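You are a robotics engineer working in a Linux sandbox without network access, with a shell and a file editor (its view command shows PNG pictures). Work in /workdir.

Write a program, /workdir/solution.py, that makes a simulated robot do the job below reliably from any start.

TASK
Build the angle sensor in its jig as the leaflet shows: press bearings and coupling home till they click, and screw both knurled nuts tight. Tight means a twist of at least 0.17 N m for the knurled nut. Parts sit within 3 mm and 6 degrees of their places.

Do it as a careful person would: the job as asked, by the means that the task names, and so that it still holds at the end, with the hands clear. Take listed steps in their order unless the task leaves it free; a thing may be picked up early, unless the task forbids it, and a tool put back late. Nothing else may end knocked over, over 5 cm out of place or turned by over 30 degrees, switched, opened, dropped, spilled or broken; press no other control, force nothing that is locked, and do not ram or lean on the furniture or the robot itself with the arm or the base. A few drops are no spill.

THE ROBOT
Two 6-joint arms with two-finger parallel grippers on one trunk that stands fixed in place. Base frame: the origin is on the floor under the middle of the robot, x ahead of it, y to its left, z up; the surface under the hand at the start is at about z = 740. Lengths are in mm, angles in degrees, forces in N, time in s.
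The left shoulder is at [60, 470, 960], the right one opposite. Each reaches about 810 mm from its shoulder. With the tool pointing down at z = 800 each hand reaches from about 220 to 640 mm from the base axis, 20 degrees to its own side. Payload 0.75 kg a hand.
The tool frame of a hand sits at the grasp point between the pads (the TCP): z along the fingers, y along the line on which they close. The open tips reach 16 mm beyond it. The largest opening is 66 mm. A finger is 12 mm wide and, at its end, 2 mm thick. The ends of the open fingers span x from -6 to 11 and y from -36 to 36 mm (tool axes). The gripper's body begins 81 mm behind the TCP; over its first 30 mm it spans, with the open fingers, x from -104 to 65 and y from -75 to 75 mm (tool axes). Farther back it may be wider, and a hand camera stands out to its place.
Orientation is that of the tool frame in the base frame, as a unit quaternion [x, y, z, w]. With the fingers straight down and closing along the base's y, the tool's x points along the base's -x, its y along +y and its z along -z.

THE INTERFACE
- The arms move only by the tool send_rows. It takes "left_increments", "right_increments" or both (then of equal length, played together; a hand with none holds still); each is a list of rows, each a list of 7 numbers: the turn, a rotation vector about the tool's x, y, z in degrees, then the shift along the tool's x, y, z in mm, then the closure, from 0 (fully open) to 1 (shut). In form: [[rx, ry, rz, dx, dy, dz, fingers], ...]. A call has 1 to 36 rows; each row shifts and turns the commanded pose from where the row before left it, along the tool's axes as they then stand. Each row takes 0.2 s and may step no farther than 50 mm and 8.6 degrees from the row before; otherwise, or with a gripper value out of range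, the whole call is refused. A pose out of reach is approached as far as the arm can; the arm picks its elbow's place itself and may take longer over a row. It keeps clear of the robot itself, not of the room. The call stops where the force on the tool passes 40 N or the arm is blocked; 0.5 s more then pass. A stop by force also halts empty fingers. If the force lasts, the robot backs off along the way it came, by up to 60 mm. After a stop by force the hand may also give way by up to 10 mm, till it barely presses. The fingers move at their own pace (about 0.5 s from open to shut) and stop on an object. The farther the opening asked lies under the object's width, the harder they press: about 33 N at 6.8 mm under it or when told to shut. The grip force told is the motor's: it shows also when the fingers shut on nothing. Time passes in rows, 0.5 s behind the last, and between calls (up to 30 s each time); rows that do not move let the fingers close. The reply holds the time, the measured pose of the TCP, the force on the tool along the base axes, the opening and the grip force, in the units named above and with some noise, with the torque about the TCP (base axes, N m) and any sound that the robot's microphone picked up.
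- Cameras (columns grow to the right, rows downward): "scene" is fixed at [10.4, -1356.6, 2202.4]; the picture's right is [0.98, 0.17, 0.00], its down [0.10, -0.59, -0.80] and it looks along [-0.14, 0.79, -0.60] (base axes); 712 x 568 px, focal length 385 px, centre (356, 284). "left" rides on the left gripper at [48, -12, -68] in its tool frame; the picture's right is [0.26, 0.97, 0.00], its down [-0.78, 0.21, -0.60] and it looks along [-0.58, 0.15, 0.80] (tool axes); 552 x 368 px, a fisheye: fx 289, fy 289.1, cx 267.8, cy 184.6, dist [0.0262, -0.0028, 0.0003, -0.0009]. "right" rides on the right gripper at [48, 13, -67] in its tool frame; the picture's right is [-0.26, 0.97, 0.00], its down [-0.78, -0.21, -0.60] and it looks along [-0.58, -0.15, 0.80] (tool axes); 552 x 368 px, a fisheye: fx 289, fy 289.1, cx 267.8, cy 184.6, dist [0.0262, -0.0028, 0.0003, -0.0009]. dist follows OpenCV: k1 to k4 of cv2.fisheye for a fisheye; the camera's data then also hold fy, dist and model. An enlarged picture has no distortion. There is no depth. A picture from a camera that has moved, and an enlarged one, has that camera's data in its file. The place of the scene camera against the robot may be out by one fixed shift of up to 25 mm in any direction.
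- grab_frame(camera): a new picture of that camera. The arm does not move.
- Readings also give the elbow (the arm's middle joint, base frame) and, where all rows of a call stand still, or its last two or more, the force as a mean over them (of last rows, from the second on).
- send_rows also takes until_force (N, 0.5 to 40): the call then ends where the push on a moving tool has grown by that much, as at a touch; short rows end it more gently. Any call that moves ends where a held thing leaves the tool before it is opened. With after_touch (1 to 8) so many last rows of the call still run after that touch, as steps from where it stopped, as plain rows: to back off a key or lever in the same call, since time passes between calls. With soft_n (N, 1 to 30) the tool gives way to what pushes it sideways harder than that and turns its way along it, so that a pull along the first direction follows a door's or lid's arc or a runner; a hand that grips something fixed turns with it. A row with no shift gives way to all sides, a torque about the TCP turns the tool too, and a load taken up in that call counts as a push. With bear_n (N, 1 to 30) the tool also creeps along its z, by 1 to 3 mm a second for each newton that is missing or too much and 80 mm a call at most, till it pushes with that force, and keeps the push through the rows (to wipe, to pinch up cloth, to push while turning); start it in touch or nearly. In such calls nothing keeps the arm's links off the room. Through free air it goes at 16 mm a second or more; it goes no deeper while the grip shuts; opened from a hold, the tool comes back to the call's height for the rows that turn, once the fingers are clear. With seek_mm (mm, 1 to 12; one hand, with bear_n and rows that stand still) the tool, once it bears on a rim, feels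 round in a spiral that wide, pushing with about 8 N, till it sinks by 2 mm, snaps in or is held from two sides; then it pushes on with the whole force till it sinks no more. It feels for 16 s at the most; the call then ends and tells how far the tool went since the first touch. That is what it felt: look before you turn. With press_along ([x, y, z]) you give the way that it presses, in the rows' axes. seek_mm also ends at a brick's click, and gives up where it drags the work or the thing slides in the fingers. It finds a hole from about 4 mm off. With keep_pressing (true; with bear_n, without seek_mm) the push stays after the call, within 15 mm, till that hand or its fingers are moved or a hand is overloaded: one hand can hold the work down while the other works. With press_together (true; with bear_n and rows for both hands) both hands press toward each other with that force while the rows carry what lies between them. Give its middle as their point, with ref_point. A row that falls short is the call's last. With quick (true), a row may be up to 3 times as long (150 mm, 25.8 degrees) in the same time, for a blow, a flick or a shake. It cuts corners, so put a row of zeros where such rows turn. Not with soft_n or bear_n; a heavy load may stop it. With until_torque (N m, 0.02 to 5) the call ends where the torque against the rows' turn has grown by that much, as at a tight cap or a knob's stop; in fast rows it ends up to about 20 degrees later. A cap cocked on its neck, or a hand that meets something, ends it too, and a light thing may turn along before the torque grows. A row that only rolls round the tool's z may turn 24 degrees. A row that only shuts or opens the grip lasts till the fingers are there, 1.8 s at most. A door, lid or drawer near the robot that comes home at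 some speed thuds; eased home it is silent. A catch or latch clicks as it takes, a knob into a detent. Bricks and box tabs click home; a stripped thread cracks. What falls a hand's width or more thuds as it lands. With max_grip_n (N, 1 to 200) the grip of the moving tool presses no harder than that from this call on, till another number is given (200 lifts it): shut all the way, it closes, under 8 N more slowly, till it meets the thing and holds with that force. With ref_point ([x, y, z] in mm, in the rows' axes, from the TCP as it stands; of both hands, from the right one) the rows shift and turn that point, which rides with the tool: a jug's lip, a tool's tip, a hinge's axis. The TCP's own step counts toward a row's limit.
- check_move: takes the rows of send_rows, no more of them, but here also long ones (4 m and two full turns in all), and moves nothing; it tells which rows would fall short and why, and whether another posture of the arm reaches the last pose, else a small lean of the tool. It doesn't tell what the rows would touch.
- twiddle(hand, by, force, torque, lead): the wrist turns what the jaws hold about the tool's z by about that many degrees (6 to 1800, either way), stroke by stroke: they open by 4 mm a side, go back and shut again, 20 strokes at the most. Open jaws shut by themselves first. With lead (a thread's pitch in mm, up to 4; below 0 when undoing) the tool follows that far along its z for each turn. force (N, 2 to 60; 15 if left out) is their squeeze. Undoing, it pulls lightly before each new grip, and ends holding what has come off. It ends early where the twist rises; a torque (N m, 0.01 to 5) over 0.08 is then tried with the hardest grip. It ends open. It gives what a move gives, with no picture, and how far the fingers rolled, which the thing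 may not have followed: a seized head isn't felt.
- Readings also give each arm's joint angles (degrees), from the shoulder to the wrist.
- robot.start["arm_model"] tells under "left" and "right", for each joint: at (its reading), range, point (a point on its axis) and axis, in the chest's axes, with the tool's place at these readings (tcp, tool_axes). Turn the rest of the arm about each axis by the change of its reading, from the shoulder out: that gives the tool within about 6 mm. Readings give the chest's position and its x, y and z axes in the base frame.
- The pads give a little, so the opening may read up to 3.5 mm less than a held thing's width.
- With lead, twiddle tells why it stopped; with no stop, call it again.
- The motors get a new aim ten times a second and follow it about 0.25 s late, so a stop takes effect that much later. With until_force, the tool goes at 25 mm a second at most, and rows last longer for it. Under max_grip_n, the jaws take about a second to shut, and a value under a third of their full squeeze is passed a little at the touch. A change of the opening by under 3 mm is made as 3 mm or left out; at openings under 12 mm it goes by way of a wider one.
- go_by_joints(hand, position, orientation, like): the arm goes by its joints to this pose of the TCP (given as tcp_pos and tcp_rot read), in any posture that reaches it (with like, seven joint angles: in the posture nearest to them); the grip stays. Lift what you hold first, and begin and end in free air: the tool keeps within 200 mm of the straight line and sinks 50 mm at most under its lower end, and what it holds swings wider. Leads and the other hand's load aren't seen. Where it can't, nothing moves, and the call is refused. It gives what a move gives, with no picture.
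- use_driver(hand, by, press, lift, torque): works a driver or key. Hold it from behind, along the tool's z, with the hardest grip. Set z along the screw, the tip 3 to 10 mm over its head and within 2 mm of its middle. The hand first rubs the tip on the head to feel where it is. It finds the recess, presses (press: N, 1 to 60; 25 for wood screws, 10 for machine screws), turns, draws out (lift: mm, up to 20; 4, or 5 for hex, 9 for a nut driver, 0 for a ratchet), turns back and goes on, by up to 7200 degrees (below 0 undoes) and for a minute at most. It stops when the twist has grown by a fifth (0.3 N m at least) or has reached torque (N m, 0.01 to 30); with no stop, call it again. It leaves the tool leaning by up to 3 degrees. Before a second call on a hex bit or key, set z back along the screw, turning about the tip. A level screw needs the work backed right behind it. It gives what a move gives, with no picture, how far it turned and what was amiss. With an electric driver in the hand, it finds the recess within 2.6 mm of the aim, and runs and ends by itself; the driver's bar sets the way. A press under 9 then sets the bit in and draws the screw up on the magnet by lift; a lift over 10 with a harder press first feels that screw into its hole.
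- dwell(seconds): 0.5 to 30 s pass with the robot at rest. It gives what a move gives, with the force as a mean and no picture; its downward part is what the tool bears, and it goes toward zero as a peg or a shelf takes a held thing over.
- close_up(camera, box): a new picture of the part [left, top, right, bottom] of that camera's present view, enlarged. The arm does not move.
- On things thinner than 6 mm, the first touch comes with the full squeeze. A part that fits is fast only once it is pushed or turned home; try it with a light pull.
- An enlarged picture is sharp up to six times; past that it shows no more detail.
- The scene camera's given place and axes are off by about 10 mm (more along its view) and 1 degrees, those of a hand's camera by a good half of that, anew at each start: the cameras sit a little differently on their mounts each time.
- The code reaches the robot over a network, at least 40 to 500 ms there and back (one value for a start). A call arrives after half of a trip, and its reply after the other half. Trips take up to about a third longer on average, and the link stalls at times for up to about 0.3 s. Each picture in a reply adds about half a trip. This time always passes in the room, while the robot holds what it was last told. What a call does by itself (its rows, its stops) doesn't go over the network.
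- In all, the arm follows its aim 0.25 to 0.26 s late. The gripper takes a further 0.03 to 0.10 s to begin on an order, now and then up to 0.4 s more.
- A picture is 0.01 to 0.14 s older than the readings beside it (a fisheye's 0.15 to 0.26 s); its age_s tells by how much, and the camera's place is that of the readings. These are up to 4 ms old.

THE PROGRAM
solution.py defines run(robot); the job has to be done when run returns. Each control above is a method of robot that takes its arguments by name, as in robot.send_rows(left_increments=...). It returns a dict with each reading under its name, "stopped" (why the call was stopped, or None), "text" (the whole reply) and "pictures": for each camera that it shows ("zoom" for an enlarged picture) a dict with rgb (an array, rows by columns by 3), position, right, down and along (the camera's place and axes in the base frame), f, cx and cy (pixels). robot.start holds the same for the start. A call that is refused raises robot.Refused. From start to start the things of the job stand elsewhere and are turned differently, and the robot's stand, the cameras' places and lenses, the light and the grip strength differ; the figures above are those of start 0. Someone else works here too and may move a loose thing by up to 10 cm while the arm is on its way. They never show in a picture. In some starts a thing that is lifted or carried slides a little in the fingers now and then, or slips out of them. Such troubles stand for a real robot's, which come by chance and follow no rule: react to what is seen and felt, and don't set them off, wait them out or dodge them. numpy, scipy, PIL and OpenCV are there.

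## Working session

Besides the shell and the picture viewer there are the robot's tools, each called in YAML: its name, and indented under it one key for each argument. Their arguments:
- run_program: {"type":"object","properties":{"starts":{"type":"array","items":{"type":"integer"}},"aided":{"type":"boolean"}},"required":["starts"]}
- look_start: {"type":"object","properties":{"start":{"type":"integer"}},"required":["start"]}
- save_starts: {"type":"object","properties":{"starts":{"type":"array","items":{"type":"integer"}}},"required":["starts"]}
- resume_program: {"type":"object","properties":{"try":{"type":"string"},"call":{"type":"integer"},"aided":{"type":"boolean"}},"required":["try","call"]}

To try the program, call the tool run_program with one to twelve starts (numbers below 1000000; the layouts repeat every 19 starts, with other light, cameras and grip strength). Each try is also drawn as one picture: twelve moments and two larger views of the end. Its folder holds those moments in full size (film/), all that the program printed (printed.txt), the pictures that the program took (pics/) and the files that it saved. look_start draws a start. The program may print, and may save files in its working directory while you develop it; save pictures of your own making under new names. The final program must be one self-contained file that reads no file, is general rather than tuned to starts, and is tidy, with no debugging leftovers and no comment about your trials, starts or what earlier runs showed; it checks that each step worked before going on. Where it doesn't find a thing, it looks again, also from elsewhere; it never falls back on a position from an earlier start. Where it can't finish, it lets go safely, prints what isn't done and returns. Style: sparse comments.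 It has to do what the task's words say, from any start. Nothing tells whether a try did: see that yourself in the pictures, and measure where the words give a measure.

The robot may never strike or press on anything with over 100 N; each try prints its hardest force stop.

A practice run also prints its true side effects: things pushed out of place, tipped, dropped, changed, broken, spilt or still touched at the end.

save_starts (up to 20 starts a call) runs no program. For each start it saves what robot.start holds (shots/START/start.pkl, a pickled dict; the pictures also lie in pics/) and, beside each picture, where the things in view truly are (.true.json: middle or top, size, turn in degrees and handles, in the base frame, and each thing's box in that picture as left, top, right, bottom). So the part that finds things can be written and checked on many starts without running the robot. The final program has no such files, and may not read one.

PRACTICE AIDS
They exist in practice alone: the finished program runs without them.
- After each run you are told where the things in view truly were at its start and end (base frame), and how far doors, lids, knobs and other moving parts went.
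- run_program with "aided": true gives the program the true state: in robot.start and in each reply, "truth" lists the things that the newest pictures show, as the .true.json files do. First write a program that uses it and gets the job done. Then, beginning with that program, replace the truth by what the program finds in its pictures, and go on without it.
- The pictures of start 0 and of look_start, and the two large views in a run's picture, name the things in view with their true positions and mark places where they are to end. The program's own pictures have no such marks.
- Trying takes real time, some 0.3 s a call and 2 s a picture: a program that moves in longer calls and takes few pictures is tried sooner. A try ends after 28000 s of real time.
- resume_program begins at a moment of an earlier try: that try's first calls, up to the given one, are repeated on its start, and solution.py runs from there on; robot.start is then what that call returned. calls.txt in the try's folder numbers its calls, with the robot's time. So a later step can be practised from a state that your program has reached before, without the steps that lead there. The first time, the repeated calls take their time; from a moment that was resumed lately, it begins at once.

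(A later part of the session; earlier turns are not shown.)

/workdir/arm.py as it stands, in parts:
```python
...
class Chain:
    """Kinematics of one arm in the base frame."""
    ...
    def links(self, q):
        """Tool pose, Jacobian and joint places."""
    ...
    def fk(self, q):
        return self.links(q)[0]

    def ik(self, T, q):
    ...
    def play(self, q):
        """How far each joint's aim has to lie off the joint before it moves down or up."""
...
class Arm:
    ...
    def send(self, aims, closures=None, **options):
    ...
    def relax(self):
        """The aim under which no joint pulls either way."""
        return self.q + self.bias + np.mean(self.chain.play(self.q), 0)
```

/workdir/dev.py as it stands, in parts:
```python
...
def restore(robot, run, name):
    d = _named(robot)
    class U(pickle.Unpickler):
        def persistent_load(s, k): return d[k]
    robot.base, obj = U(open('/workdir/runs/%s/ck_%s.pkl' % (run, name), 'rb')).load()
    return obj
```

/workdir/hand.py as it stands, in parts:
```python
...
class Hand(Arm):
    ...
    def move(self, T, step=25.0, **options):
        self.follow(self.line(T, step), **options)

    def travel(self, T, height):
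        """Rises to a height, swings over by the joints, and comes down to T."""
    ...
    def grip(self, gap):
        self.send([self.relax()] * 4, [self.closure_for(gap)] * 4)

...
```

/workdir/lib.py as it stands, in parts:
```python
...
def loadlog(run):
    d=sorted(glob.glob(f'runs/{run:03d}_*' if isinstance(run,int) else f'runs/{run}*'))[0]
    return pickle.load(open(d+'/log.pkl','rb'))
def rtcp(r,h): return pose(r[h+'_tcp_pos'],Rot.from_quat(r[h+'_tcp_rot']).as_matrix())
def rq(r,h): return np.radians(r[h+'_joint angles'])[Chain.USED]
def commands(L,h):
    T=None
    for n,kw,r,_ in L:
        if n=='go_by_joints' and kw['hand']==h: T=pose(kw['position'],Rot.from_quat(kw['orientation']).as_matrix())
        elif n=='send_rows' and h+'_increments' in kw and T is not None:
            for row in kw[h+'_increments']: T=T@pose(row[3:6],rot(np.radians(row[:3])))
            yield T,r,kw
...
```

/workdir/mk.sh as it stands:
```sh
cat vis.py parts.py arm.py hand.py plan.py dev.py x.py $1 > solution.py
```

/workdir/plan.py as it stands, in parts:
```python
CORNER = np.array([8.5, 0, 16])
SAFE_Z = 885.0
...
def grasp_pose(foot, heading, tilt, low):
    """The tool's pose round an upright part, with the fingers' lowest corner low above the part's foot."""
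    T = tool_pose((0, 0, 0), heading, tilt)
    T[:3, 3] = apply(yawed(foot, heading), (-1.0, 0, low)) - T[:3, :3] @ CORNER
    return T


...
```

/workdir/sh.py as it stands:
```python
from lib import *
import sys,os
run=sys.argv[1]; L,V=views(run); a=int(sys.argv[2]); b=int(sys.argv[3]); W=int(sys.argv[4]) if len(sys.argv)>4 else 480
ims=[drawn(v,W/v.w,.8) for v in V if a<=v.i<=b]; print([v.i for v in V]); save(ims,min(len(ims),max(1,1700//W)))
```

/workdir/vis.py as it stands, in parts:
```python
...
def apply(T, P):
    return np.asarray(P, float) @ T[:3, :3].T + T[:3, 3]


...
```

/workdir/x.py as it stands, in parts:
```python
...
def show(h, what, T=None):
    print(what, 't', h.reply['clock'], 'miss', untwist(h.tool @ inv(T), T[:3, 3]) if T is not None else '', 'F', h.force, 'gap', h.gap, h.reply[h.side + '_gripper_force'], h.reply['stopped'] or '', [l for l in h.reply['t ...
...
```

```bash
cd /workdir; sed -n '/^z5/,$p' runs/019*/out.txt | grep -v '^right\|^chest\|elbow' | cut -c1-400
```

```text
z5 t 54.4 miss [ 1.72 -0.17  8.91 -0.22 -0.58  0.16] F [-1.9  2.   1.5] gap 28.1 32.9  []
z3 t 55.6 miss [ 0.82  0.36  6.26  0.05 -0.4   0.23] F [-3.5  4.6  0.6] gap 28.1 33.4  []
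z1 t 56.8 miss [ 2.34 -0.97  7.11 -0.28 -0.8   0.18] F [-0.5  1.5  1.5] gap 28.1 33.0  []
z0 t 57.9 miss [ 0.26  0.34  2.33 -0.11 -0.12  0.14] F [ 1.3 -3.1  6.7] gap 28.1 32.7  []
open t 59.3 miss [ 1.07  0.62  2.8  -0.3  -0.41  0.13] F [ 2.   -2.56  0.07] gap 34.0 0.1  []
  sight jig share 0.67 odd 7.5 [-0.28 -0.25 -0.22  0.02  0.01 -0.02] [0.06 0.04 0.06 0.04 0.06 0.05]
CHECKPOINT over call 54
touch t 73.0 miss [ 0.6  -0.96  0.97 -0.28 -0.44 -0.2 ] F [ 1.3 -1.6  8. ] gap 21.1 0.1  []
bear 10 t 74.8 miss [ 1.53 -2.18  0.84 -0.67 -0.84 -0.04] F [-2.35  2.95  8.07] gap 21.1 0.6  []
clock: 74.8
left_tcp_pos: [537.2, -5.4, 792.5]
left_tcp_rot: [0.226, 0.933, -0.094, 0.264]
left_contact_force: [-3.5, 3.5, 8.5]
left_mean force: [-2.35, 2.95, 8.07]
left_torque: [0.15, 0.17, 0.03]
left_grip_width: 21.1
left_gripper_force: 0.6
left_joint angles: [47.1, 58.7, 0.0, 51.5, -11.7, 38.7, 26.8]
left joints allow a turn about the tool's z of: [200.0, -140.0]
[('ball bearing', [527.0, 280.0, 750.0], 0), ('ball bearing', [540.0, -1.0, 766.0], 0)]
bear 20 t 76.7 miss [ 4.77 -6.04 -0.88 -1.47 -1.76 -0.19] F [-7.45  8.35 15.2 ] gap 21.5 1.5  ['heard: snap']
clock: 76.7
left_tcp_pos: [540.4, -9.2, 790.9]
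left_tcp_rot: [0.226, 0.93, -0.099, 0.273]
left_contact_force: [-10.0, 9.5, 18.3]
left_mean force: [-7.45, 8.35, 15.2]
left_torque: [0.37, 0.12, 0.15]
left_grip_width: 21.5
left_gripper_force: 1.5
left_joint angles: [47.1, 59.5, 0.0, 50.8, -12.4, 37.2, 27.3]
left joints allow a turn about the tool's z of: [200.0, -140.0]
heard: snap
[('ball bearing', [527.0, 280.0, 750.0], 0), ('ball bearing', [540.0, -1.0, 765.0], 0)]
bear 28 t 78.6 miss [  9.13 -10.52  -1.03  -2.46  -3.01  -0.37] F [-12.48  13.33  23.13] gap 21.8 1.5  []
clock: 78.6
left_tcp_pos: [544.7, -13.6, 790.9]
left_tcp_rot: [0.226, 0.926, -0.105, 0.285]
left_contact_force: [-11.1, 12.9, 24.3]
left_mean force: [-12.48, 13.33, 23.13]
left_torque: [0.44, 0.05, 0.15]
left_grip_width: 21.8
left_gripper_force: 1.5
left_joint angles: [47.2, 60.3, 0.0, 49.8, -13.0, 36.0, 27.9]
left joints allow a turn about the tool's z of: [200.0, -140.0]
[('ball bearing', [527.0, 280.0, 750.0], 0), ('ball bearing', [540.0, -1.0, 765.0], 0)]
[([527.0, 280.0, 750.0], [746.0, 755.0]), ([540.0, -1.0, 765.0], [760.0, 769.0])]
```

```bash
cd /workdir; cat > k2.py <<'E'
from lib import *
import sys
L=loadlog(int(sys.argv[1])); h=sys.argv[2]; t0,t1=float(sys.argv[3]),float(sys.argv[4]); c=Chain(L[0][2],h); lq=la=None
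for T,r,kw in commands(L,h):
    q=c.ik(rtcp(r,h),rq(r,h)); aim=c.ik(T,q); lo,hi=c.play(q)
    if t0<=r['clock']<=t1 and lq is not None: print('%.1f'%r['clock'],len(kw[h+'_increments']),'daim',np.degrees(aim-la),'dq',np.degrees(q-lq),'pos',((aim-q-lo)/(hi-lo)*2-1).round(1),np.array(r[h+'_tcp_pos']))
    lq,la=q,aim
E
python k2.py 19 left 34 74; grep -n 'hover\|over\|down' runs/019*/out.txt | cut -c1-150;  grep -n 'hover\|over\|down\|^z\|sight' runs/018*/out.txt | cut -c1-150 | tail -12
```

```text
35.6 6 daim [-0.01 -3.67  0.56  1.91  1.85 -2.35] dq [-0.05 -2.38  0.17  1.9   1.72 -2.3 ] pos [ 0.2 -1.1  0.7 -0.5  1.3 -0.6] [522.6 195.9 784.3]
40.6 21 daim [  7.8   16.3  -36.88  28.22   2.92 -65.23] dq [  7.76  13.57 -36.06  28.46   3.   -65.56] pos [ 0.4  1.3 -1.  -2.4  1.1  2.1] [533.6  -2.9 829.6]
42.2 4 daim [-0.34  2.51 -0.64 -0.65 -2.39  0.97] dq [-0.22  2.63 -0.06 -0.74 -2.54  0.99] pos [-0.3  1.2 -2.5 -1.7  2.   1.9] [536.7  -1.8 803.9]
43.4 3 daim [ 0.4   0.03 -0.1   0.2   0.52 -0.08] dq [ 0.07  0.04 -0.01 -0.11 -0.02  0.25] pos [ 1.8  1.2 -2.8  0.7  5.1 -0.8] [536.3  -2.2 803.5]
44.5 3 daim [ 0.05 -0.5  -0.1   0.13  0.18 -0.28] dq [ 0.06  0.02 -0.38  0.23  0.45 -0.37] pos [ 1.7  0.8 -2.  -0.1  3.6 -0. ] [535.8  -3.2 805. ]
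45.9 3 daim [-0.01 -0.6   0.86 -0.31 -0.4   0.31] dq [-0.01  0.02 -0.04  0.01  0.02 -0.02] pos [ 1.6  0.4  0.3 -2.6  1.2  2.7] [535.9  -3.2 805. ]
47.0 3 daim [ 0.05 -0.64  0.11 -0.06 -0.05  0.07] dq [ 0.15  0.01 -0.03 -0.47  0.41  0.26] pos [ 1.  -0.1  0.7  0.6 -1.4  1.2] [534.9  -2.8 804.6]
48.4 3 daim [-0.37  2.9   0.2   0.17 -1.41  0.19] dq [-0.16  1.64 -0.23  0.48 -1.03 -0.21] pos [-0.3  0.8  1.8 -1.8 -3.6  4.5] [534.7  -2.1 788.5]
49.5 3 daim [ 0.35 -2.9   0.27 -0.45 -0.29  0.18] dq [ 0.2  -0.15  0.23 -0.28 -0.44  0.53] pos [ 0.6 -1.3  1.9 -3.1 -2.7  1.6] [533.8  -4.  789.5]
50.7 3 daim [-0.39 -0.18  0.16 -0.05 -0.1  -0.33] dq [-0.16 -0.37  0.29 -0.32 -0.16  0.01] pos [-0.8 -1.1  1.6 -1.  -2.4 -1.3] [535.8  -2.4 792.3]
51.9 3 daim [ 0.25  1.87 -0.11  0.37 -0.01 -0.1 ] dq [ 0.    0.1   0.15  0.7  -0.3  -0.72] pos [ 0.8  0.2  0.9 -3.6 -0.7  3.9] [534.4  -3.4 790.3]
53.1 3 daim [ 0.01 -1.9  -0.7  -0.5   0.48  0.51] dq [ 0.01 -0.25  0.14 -0.52  0.08  0.42] pos [ 0.8 -1.  -1.3 -3.5  1.6  4.5] [535.1  -2.6 792.3]
54.4 3 daim [-0.06  2.98 -0.06 -0.14 -0.67  0.48] dq [ 0.    0.04 -0.03 -0.68 -0.52  1.01] pos [ 0.4  1.2 -1.4  0.7  0.7  0.2] [537.1  -3.  793.2]
55.6 3 daim [ 0.    0.21 -0.01  0.21  0.16 -0.18] dq [ 0.06  0.22 -0.02 -0.13  0.15  0.16] pos [ 0.   1.2 -1.4  3.4  0.7 -2.6] [536.2  -2.5 790.5]
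56.8 3 daim [-0.18  0.21 -0.01 -0.05 -0.54  0.07] dq [-0.01  0.12 -0.23 -0.16 -0.4   0.1 ] pos [-1.   1.2 -0.8  4.2 -0.1 -2.9] [537.7  -3.8 791.4]
57.9 3 daim [ 0.    0.1   0.76 -0.03  0.26  0.03] dq [-0.06  0.2   0.33  0.6   0.   -0.36] pos [-0.6  1.2  0.3 -0.6  1.4  0.4] [535.7  -2.5 786.6]
59.3 4 daim [ 0.14 -1.67 -0.11 -0.25 -0.24  0.33] dq [-0.05 -0.17  0.36 -0.22 -0.53  0.15] pos [ 0.6  0.  -0.9 -0.9  3.   1.9] [536.5  -2.2 787.1]
60.9 5 daim [ 0.12 -2.29 -0.99  0.71  1.87 -0.41] dq [ 0.05 -1.23 -0.72  0.56  2.06 -0.03] pos [ 1.  -0.8 -1.7  0.3  1.9 -1.3] [536.5  -3.2 802.5]
62.3 4 daim [-0.13  1.11  0.51 -0.25 -0.26  0.33] dq [ 0.01 -0.05 -0.16  0.01  0.06  0.1 ] pos [ 0.1  0.1  0.1 -1.8  0.1  0.6] [536.9  -3.8 804.1]
63.5 3 daim [-0.12  1.95 -0.62  0.32 -0.22 -0.47] dq [-0.03  0.57 -0.13  0.19 -0.27 -0.2 ] pos [-0.4  1.2 -1.2 -0.8  0.4 -1.6] [536.6  -3.8 798.7]
64.6 3 daim [ 0.12  0.06  0.78 -0.17  0.44 -0.12] dq [ 0.01  0.08  0.4  -0.11  0.4  -0.48] pos [ 0.3  1.1 -0.2 -1.3  0.6  1.4] [534.6  -1.2 794.5]
65.8 3 daim [-0.05 -0.11 -0.94  0.22 -0.47  0.36] dq [-0.01 -0.05 -0.27 -0.2  -0.22  0.68] pos [ 0.   1.1 -2.   2.  -0.7 -1.3] [536.4  -2.4 797.3]
67.0 3 daim [ 0.06  0.17 -0.04  0.15  0.16 -0.47] dq [ 0.06  0.08 -0.16 -0.21 -0.11  0.05] pos [ 0.   1.2 -1.7  4.7  0.8 -5.5] [536.8  -3.3 797.7]
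68.2 3 daim [-0.21 -1.39  0.8   0.25  0.25 -0.25] dq [-0.13  0.02  0.24  0.75 -0.06 -0.52] pos [-0.5  0.1 -0.2  0.9  2.5 -3.2] [535.9  -2.5 795.6]
69.4 3 daim [ 0.36 -0.78 -0.85 -0.38  0.08  0.24] dq [ 0.14 -0.12 -0.63 -0.19  0.62 -0.12] pos [ 0.9 -0.4 -0.7 -0.5 -0.5 -0.2] [536.3  -4.2 800.2]
70.7 3 daim [-0.33  2.42  1.01  0.1  -0.81  0.07] dq [-0.14  0.25  0.71  0.2  -0.8  -0.35] pos [-0.3  1.2  0.  -1.3 -0.5  3.2] [535.7  -2.4 793.8]
71.9 3 daim [ 0.37  0.03 -0.88 -0.2   0.41  0.24] dq [ 0.03  0.07 -0.28 -0.02  0.22  0.12] pos [ 1.8  1.2 -1.5 -2.7  0.6  4.1] [535.9  -2.9 794.5]
73.0 3 daim [ 0.03  0.29  0.79 -0.17 -0.7   0.27] dq [ 0.09  0.14  0.34 -0.48 -1.05  0.49] pos [ 1.4  1.3 -0.3 -0.3  2.6  2.3] [536.3  -4.2 792.6]
12:over t 24.0 miss [-0.32  0.41  1.17 -0.13  0.24 -0.05] F [ 1.5 -1.2  1.6] gap 44.0 0.0  []
13:down t 32.4 miss [-1.03  0.69 -0.74  0.26 -0.25  0.13] F [ 4.9 -3.8 -2.1] gap 44.0 0.0  []
20:hover t 47.0 miss [-0.33  0.14  0.79  0.4  -0.06 -0.02] F [-2.6  3.3 -0.4] gap 28.1 32.9  []
23:hover t 53.1 miss [-0.1   0.24  0.39  0.   -0.09 -0.13] F [ 0.4 -0.2 -1.6] gap 28.1 33.2  []
32:CHECKPOINT over call 54
13:down t 25.2 miss [-0.06  0.49  0.03  0.1   0.12  0.29] F [-3.7  1.9  1.4] gap 44.0 0.1  []
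19:  sight jig share 0.68 odd 1.3 [ 0.38  0.17 -0.18  0.01  0.07  0.02] [0.08 0.04 0.08 0.06 0.09 0.07]
20:hover t 36.9 miss [ 0.46 -0.2   0.53 -0.32 -0.15 -0.12] F [ 6.2 -7.  -2.7] gap 28.1 32.4  []
22:  sight jig share 0.69 odd 2.6 [-0.17  0.03  0.35  0.01  0.02  0.02] [0.06 0.04 0.06 0.05 0.07 0.06]
23:hover t 39.4 miss [0.12 0.26 0.22 0.05 0.23 0.02] F [-5.3  6.1  0.3] gap 28.1 33.2  []
25:  sight jig share 0.67 odd 7.7 [-0.1   0.26 -0.43  0.03 -0.02  0.03] [0.06 0.04 0.06 0.04 0.07 0.05]
26:z5 t 40.7 miss [ 0.18  0.15  3.18  0.08  0.13 -0.24] F [-1.2  2.   1.7] gap 28.1 33.7  []
27:z3 t 41.9 miss [ 0.69 -0.37  3.66 -0.12 -0.08 -0.17] F [ 5.5 -5.9 -2. ] gap 28.1 33.0  []
28:z1 t 43.1 miss [ 0.43 -0.04  1.71  0.05 -0.25  0.01] F [ 0.3 -0.1  3.7] gap 28.1 32.3  []
29:z0 t 44.3 miss [ 0.8  -0.27  1.76 -0.17 -0.19 -0.06] F [-8.1  8.1  3.2] gap 28.1 32.8  []
31:  sight jig share 0.63 odd 43.4 [ 0.43 -0.52  0.47  0.05  0.02 -0.02] [0.06 0.04 0.06 0.04 0.06 0.05]
37:    keep(robot, h, 'over')
```

```bash
cd /workdir; python sh.py 019 53 70 420
```

```text
[3, 5, 7, 9, 11, 13, 22, 24, 26, 32, 38, 52, 57, 59, 61]
```

View /workdir/pics/a.png

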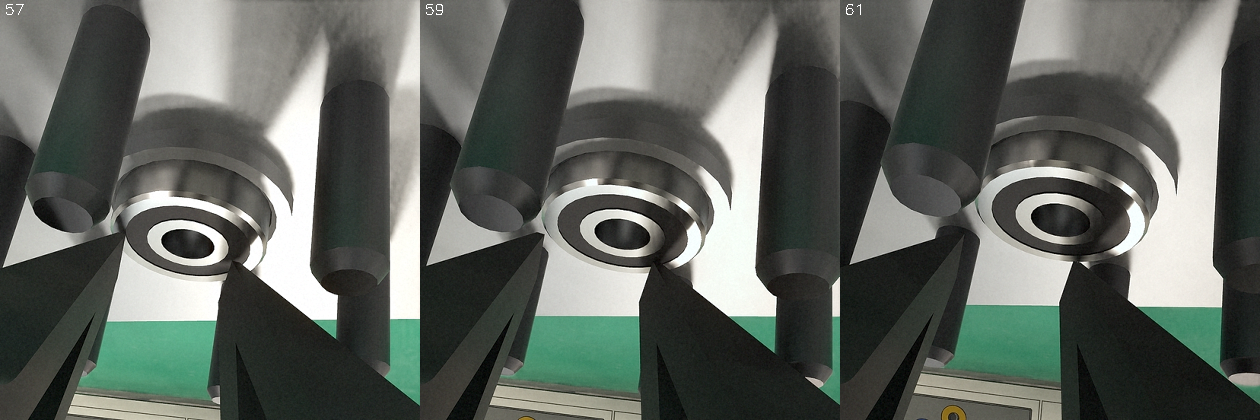

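```bash
cd /workdir; cat > e9.py <<'E'
@logged
def run(robot):
    h = restore(robot, '019_start1', 'over')
    G = lambda z: grasp_pose((400, 20, 740 + z), -50, 30, 0)
    h.travel(G(10), SAFE_Z); h.grip(10); h.move(G(0), 3); h.move(G(-2), learn=0); show(h, 'touch', G(0)); q0 = h.q.copy(); a0 = h.relax()
    K = np.array([80, 80, 80, 10, 10, 10.]); u = np.array([np.cos(np.radians(-50)), np.sin(np.radians(-50)), 0]); w = np.cross([0, 0, 1], u)
    for K in ([80, 80, 80, 40, 40, 40.], [80, 160, 160, 40, 40, 40.]):
      for fz, fr, fs in ((8, 0, 0), (15, 0, 0), (22, 0, 0), (22, 6, 0), (22, -6, 0), (22, 0, 6), (22, 0, -6), (26, 0, 0), (8, 0, 0)):
        T, J, P = h.chain.links(q0); F = u * fr + w * fs + [0, 0, -fz]
        tau = J.T @ np.r_[F, np.cross(T[:3, :3] @ CORNER, F)] / 1000
        last = h.aim; aim = a0 + tau / np.array(K)
        h.send([last + (aim - last) * t for t in (.33, .67, 1, 1, 1, 1)]); lo, hi = h.chain.play(h.q)
        print((fz, fr, fs), 'tip', apply(h.chain.fk(h.q), CORNER) - apply(T, CORNER), 'F', h.force @ u, h.force @ w, h.force[2], h.reply['stopped'])
        if h.reply['stopped']: return
E
sh mk.sh e9.py
```

```text
(no output)
```

resume_program:
  try: "019_start1"
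  call: 54
  aided: true

```text
start 1: the program ran to its end; ended at 84 s after 6 calls; force stops 1, the hardest at 42 N; side effects: none; picture: runs/020_start1/film.png
truly, at the start (base frame, mm): red coil middle [403.0, 236.0, 759.0], turned -88.0 degrees; yellow coil middle [463.0, 306.0, 759.0], turned -88.0 degrees; blue coil middle [401.0, 304.0, 759.0], turned -88.0 degrees; red coil middle [467.0, 170.0, 759.0], turned -88.0 degrees; yellow coil middle [405.0, 168.0, 759.0], turned -88.0 degrees; blue coil middle [465.0, 238.0, 759.0], turned -88.0 degrees; sensor rotor middle [519.0, -235.0, 784.0], turned -88.0 degrees; brass collar middle [451.0, -288.0, 751.0], turned -88.0 degrees; bearing bridge middle [591.0, -302.0, 752.0], turned -88.0 degrees; white pillar middle [523.0, -335.0, 767.0], turned -88.0 degrees; white pillar middle [525.0, -390.0, 767.0], turned -88.0 degrees; ball bearing middle [527.0, 280.0, 750.0], turned -88.0 degrees; knurled nut middle [453.0, -340.0, 753.0], turned -88.0 degrees; ball bearing middle [530.0, 200.0, 750.0], turned -88.0 degrees; knurled nut middle [455.0, -396.0, 753.0], turned -88.0 degrees; shaft coupling middle [448.0, -230.0, 759.0], turned -88.0 degrees
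truly, at the end (base frame, mm): red coil middle [403.0, 236.0, 759.0], turned -88.0 degrees; yellow coil middle [463.0, 306.0, 759.0], turned -88.0 degrees; blue coil middle [401.0, 304.0, 759.0], turned -88.0 degrees; red coil middle [467.0, 170.0, 759.0], turned -88.0 degrees; yellow coil middle [405.0, 168.0, 759.0], turned -88.0 degrees; blue coil middle [465.0, 238.0, 759.0], turned -88.0 degrees; sensor rotor middle [519.0, -235.0, 784.0], turned -88.0 degrees; brass collar middle [451.0, -288.0, 751.0], turned -88.0 degrees; bearing bridge middle [591.0, -302.0, 752.0], turned -88.0 degrees; white pillar middle [523.0, -335.0, 767.0], turned -88.0 degrees; white pillar middle [525.0, -390.0, 767.0], turned -88.0 degrees; ball bearing middle [527.0, 280.0, 750.0], turned -88.0 degrees; knurled nut middle [453.0, -340.0, 753.0], turned -88.0 degrees; ball bearing middle [540.0, 0.0, 766.0], turned -139.0 degrees; knurled nut middle [455.0, -396.0, 753.0], turned -88.0 degrees; shaft coupling middle [448.0, -230.0, 759.0], turned -88.0 degrees
calls 6 real 8 cpu 1
```

```bash
cd /workdir; ls -d runs/02*; cat runs/020*/out.txt | cut -c1-200; tail -3 runs/020*/calls.txt; head -3 runs/020*/calls.txt
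```

```text
runs/020_start1
touch t 80.8 miss [ 0.84 -0.93  0.29 -0.32 -0.11  0.26] F [-4.2  6.   5.9] gap 10.0 0.1  []
(8, 0, 0) tip [-0.1 -0.3 -0.5] F 7.020901119358339 -0.5782278722033606 20.72 None
(15, 0, 0) tip [ 0.25 -0.58  0.31] F 18.040672389490506 -1.8358212699157046 34.47 stopped in row 5 (left hand): the force on the tool passed its limit at 42 N (the readings are from after the stop); t
58 80.8 s send_rows
59 82.6 s send_rows
60 84.0 s send_rows
1 1.5 s go_by_joints
2 2.7 s send_rows
3 2.8 s grab_frame
```

```bash
cd /workdir; sed -i 's/for K in (.*/for K in ([200, 265, 227, 80, 100, 80.], [200, 265, 227, 80, 200, 80.]):/; s/for fz, fr, fs in .*/for fz, fr, fs in ((8, 0, 0), (15, 0, 0), (22, 0, 0), (20, 6, 0), (20, -6, 0), (20, 0, 6), (20, 0, -6), (26, 0, 0), (8, 0, 0)):/' e9.py; sed -i "s/'F', h.force @ u, h.force @ w, h.force\[2\]/'F', np.array([h.force @ u, h.force @ w, h.force[2]]), 'T', h.torque/" e9.py; sh mk.sh e9.py
```

```text
(no output)
```

resume_program:
  try: "019_start1"
  call: 54
  aided: true

```text
start 1: the program ran to its end; ended at 113 s after 22 calls; force stops 0; side effects: none; picture: runs/021_start1/film.png
truly, at the start (base frame, mm): red coil middle [403.0, 236.0, 759.0], turned -88.0 degrees; yellow coil middle [463.0, 306.0, 759.0], turned -88.0 degrees; blue coil middle [401.0, 304.0, 759.0], turned -88.0 degrees; red coil middle [467.0, 170.0, 759.0], turned -88.0 degrees; yellow coil middle [405.0, 168.0, 759.0], turned -88.0 degrees; blue coil middle [465.0, 238.0, 759.0], turned -88.0 degrees; sensor rotor middle [519.0, -235.0, 784.0], turned -88.0 degrees; brass collar middle [451.0, -288.0, 751.0], turned -88.0 degrees; bearing bridge middle [591.0, -302.0, 752.0], turned -88.0 degrees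; white pillar middle [523.0, -335.0, 767.0], turned -88.0 degrees; white pillar middle [525.0, -390.0, 767.0], turned -88.0 degrees; ball bearing middle [527.0, 280.0, 750.0], turned -88.0 degrees; knurled nut middle [453.0, -340.0, 753.0], turned -88.0 degrees; ball bearing middle [530.0, 200.0, 750.0], turned -88.0 degrees; knurled nut middle [455.0, -396.0, 753.0], turned -88.0 degrees; shaft coupling middle [448.0, -230.0, 759.0], turned -88.0 degrees
truly, at the end (base frame, mm): yellow coil middle [463.0, 306.0, 759.0], turned -88.0 degrees; blue coil middle [401.0, 304.0, 759.0], turned -88.0 degrees; blue coil middle [465.0, 238.0, 759.0], turned -88.0 degrees; sensor rotor middle [519.0, -235.0, 784.0], turned -88.0 degrees; brass collar middle [451.0, -288.0, 751.0], turned -88.0 degrees; bearing bridge middle [591.0, -302.0, 752.0], turned -88.0 degrees; white pillar middle [523.0, -335.0, 767.0], turned -88.0 degrees; white pillar middle [525.0, -390.0, 767.0], turned -88.0 degrees; ball bearing middle [527.0, 280.0, 750.0], turned -88.0 degrees; knurled nut middle [453.0, -340.0, 753.0], turned -88.0 degrees; ball bearing middle [540.0, 0.0, 766.0], turned -139.0 degrees; knurled nut middle [455.0, -396.0, 753.0], turned -88.0 degrees; shaft coupling middle [448.0, -230.0, 759.0], turned -88.0 degrees; stator plate middle [540.0, 0.0, 784.0], turned -90.0 degrees; coil holder middle [461.0, 238.0, 743.0], turned -88.0 degrees; rotor parts holder middle [516.0, -305.0, 748.0], turned -88.0 degrees
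calls 22 real 26 cpu 1
```

```bash
cd /workdir; cat runs/021*/out.txt | cut -c1-200
```

```text
touch t 80.6 miss [ 0.63 -0.65  0.28 -0.33 -0.26  0.02] F [-2.8  4.1  4.5] gap 10.0 0.1  []
(8, 0, 0) tip [ 0.12 -0.35  0.  ] F [ 3.79 -0.18  6.35] T [0.06 0.09 0.03] None
(15, 0, 0) tip [-0.12 -0.34 -0.1 ] F [ 8.1  -0.71 10.42] T [-0.2  -0.21  0.02] None
(22, 0, 0) tip [-0.61  0.27  0.1 ] F [15.07 -0.86 13.02] T [-0.2  -0.15  0.  ] None
(20, 6, 0) tip [-0.48  0.55  0.1 ] F [ 5.15 -0.64 11.37] T [0.03 0.01 0.03] None
(20, -6, 0) tip [-0.9   0.79 -0.1 ] F [17.13 -1.44 14.54] T [-0.17 -0.07  0.04] None
(20, 0, 6) tip [-1.17  1.72 -0.3 ] F [ 7.5  -5.03 13.4 ] T [-0.27 -0.14 -0.01] None
(20, 0, -6) tip [-1.3   1.32 -0.3 ] F [ 9.    3.54 15.08] T [0.05 0.   0.08] None
(26, 0, 0) tip [-1.44  1.51 -0.4 ] F [13.67 -1.   17.24] T [-0.14 -0.03  0.02] None
(8, 0, 0) tip [-1.14  1.71 -0.  ] F [ 2.27 -0.16  4.11] T [-0.09 -0.08 -0.05] None
(8, 0, 0) tip [-1.26  1.96 -0.  ] F [0.26 0.26 3.6 ] T [-0.17 -0.09  0.01] None
(15, 0, 0) tip [-1.18  1.92 -0.2 ] F [ 1.02 -0.19 11.54] T [0.13 0.04 0.06] None
(22, 0, 0) tip [-1.34  1.7  -0.4 ] F [ 3.62 -0.04 19.39] T [0.09 0.04 0.  ] None
(20, 6, 0) tip [-1.26  1.95 -0.2 ] F [-0.6  -0.7  11.44] T [-0.14 -0.06  0.05] None
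(20, -6, 0) tip [-1.5   1.72 -0.4 ] F [ 9.7  -0.62 17.13] T [-0.06  0.05 -0.02] None
(20, 0, 6) tip [-1.25  2.18 -0.3 ] F [ 7.03 -4.54 13.49] T [-0.17 -0.08 -0.01] None
(20, 0, -6) tip [-1.44  1.78 -0.2 ] F [ 6.61  4.49 14.02] T [ 0.07 -0.18 -0.01] None
(26, 0, 0) tip [-1.45  1.96 -0.4 ] F [ 7.65 -0.53 19.82] T [ 0.01 -0.04  0.  ] None
(8, 0, 0) tip [-1.3  2.1  0. ] F [-0.75  0.06  5.42] T [-0.11 -0.1  -0.04] None
```

```bash
cd /workdir; cat > k3.py <<'E'
from lib import *
L0=loadlog(19); c=Chain(L0[0][2],'left'); D=[]
for run in (20,21):
    L=L0[:55]+loadlog(run)[1:]
    for T,r,kw in list(commands(L,'left')):
        if r['clock']<80 or r['stopped']: continue
        q=c.ik(rtcp(r,'left'),rq(r,'left')); aim=c.ik(T,q); F,J,P=c.links(q); lo,hi=c.play(q)
        f=np.array(r['left_mean force']); t=np.array(r['left_torque'])
        D.append((np.degrees(aim-q-(lo+hi)/2),-J.T@np.r_[f/1000,t],-J.T@np.r_[f,np.cross(F[:3,:3]@[8.5,0,16],f)]/1000))
a,t,t2=map(np.array,zip(*D))
for x in zip(a,t): print(*x)
for j in range(6):
    k,b=np.polyfit(a[:,j],t[:,j],1); k2,b2=np.polyfit(t[:,j],a[:,j],1); print(j,'%.2f %.2f through0 %.2f'%(k,1/k2,(t[:,j]**2).sum()/(t[:,j]*a[:,j]).sum()),b,np.corrcoef(a[:,j],t[:,j])[0,1])
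E
python k3.py
```

```text
Traceback (most recent call last):
  File "/workdir/k3.py", line 8, in <module>
    f=np.array(r['left_mean force']); t=np.array(r['left_torque'])
               ~^^^^^^^^^^^^^^^^^^^
KeyError: 'left_mean force'
```

```bash
cd /workdir; sed -i "s/f=np.array(r\['left_mean force'\])/f=np.array(r.get('left_mean force',r['left_contact_force']))/" k3.py; python k3.py
```

```text
[ 0.22  1.67 -0.83 -0.15  0.2  -0.03] [ 0.11  1.86 -0.92  0.02 -0.68  0.02]
[ 0.03  3.48  1.44 -0.1   1.49  0.2 ] [-0.06 13.09  9.23  0.03  3.27 -0.05]
[ 0.2   1.68 -0.93 -0.06  0.24  0.11] [ 0.12  1.43 -0.58  0.01 -0.52  0.01]
[ 0.03  1.22  0.23 -0.04  0.83 -0.  ] [ 0.05  4.26  3.38 -0.01  1.21 -0.04]
[ 0.03  2.07  0.85 -0.32  1.14  0.27] [-0.12  7.82  6.71  0.07  2.76  0.  ]
[ 0.04  3.06  1.19 -0.42  1.65  0.48] [-0.01 10.62 10.15  0.09  4.17 -0.  ]
[-0.01  2.58  0.3  -0.16  1.08  0.22] [-0.17  7.45  5.59  0.02  2.05 -0.02]
[ 0.05  3.14  1.5   0.26  2.19 -0.27] [-0.23 11.82 11.35  0.03  4.61 -0.06]
[-0.9   2.93  0.88 -0.72  1.46  0.37] [-2.62  9.44  7.56 -0.18  3.11 -0.02]
[ 0.91  2.89  0.74  1.2   1.43 -1.1 ] [ 2.37 10.24  8.11  0.25  2.92 -0.05]
[ 0.01  3.66  1.25 -0.01  1.89 -0.07] [-0.11 12.61 10.85  0.04  4.26 -0.05]
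[ 0.06  1.49 -0.23 -0.16  0.74  0.09] [-0.07  2.9   2.3   0.06  0.94  0.05]
[ 0.04  1.49 -0.16 -0.05  0.27 -0.02] [ 0.17  2.28  1.44 -0.    0.6  -0.03]
[ 0.08  2.33  0.37 -0.35  0.62  0.18] [-0.01  6.62  3.96  0.02  1.26 -0.02]
[ 0.02  3.18  0.88  0.1   1.   -0.27] [ 0.09 11.61  7.5   0.1   2.55  0.01]
[-0.03  2.67  0.21  0.11  0.36 -0.29] [-0.36  6.53  3.61 -0.06  1.27 -0.06]
[-0.01  3.23  1.25  0.99  1.32 -1.14] [-0.06 11.65  9.2   0.06  3.47 -0.02]
[-0.84  3.02  0.6  -1.08  1.16  0.9 ] [-2.36  9.27  7.28 -0.15  2.91 -0.01]
[ 1.09  2.97  0.57 -0.68  1.04  1.2 ] [2.74 9.24 6.94 0.42 2.52 0.11]
[ 0.18  3.73  1.02 -1.58  1.41  1.93] [-0.06 12.76  9.28  0.09  3.41  0.02]
[ 0.06  1.56 -0.45 -0.01  0.75  0.1 ] [-0.03  3.07  1.6   0.05  0.6   0.04]
0 2.66 2.71 through0 2.72 -0.189341183258805 0.9906381592660974
1 4.74 5.27 through0 3.35 -4.270248412304096 0.94864932429536
2 5.07 5.35 through0 8.84 3.3484022969102423 0.9734753523294636
3 0.04 1.00 through0 2.23 0.051906684458122195 0.20549545848310607
4 2.62 2.91 through0 2.29 -0.5598915241878261 0.9494996938805562
5 0.03 0.12 through0 0.14 -0.014157999271077587 0.5064791120263263
```

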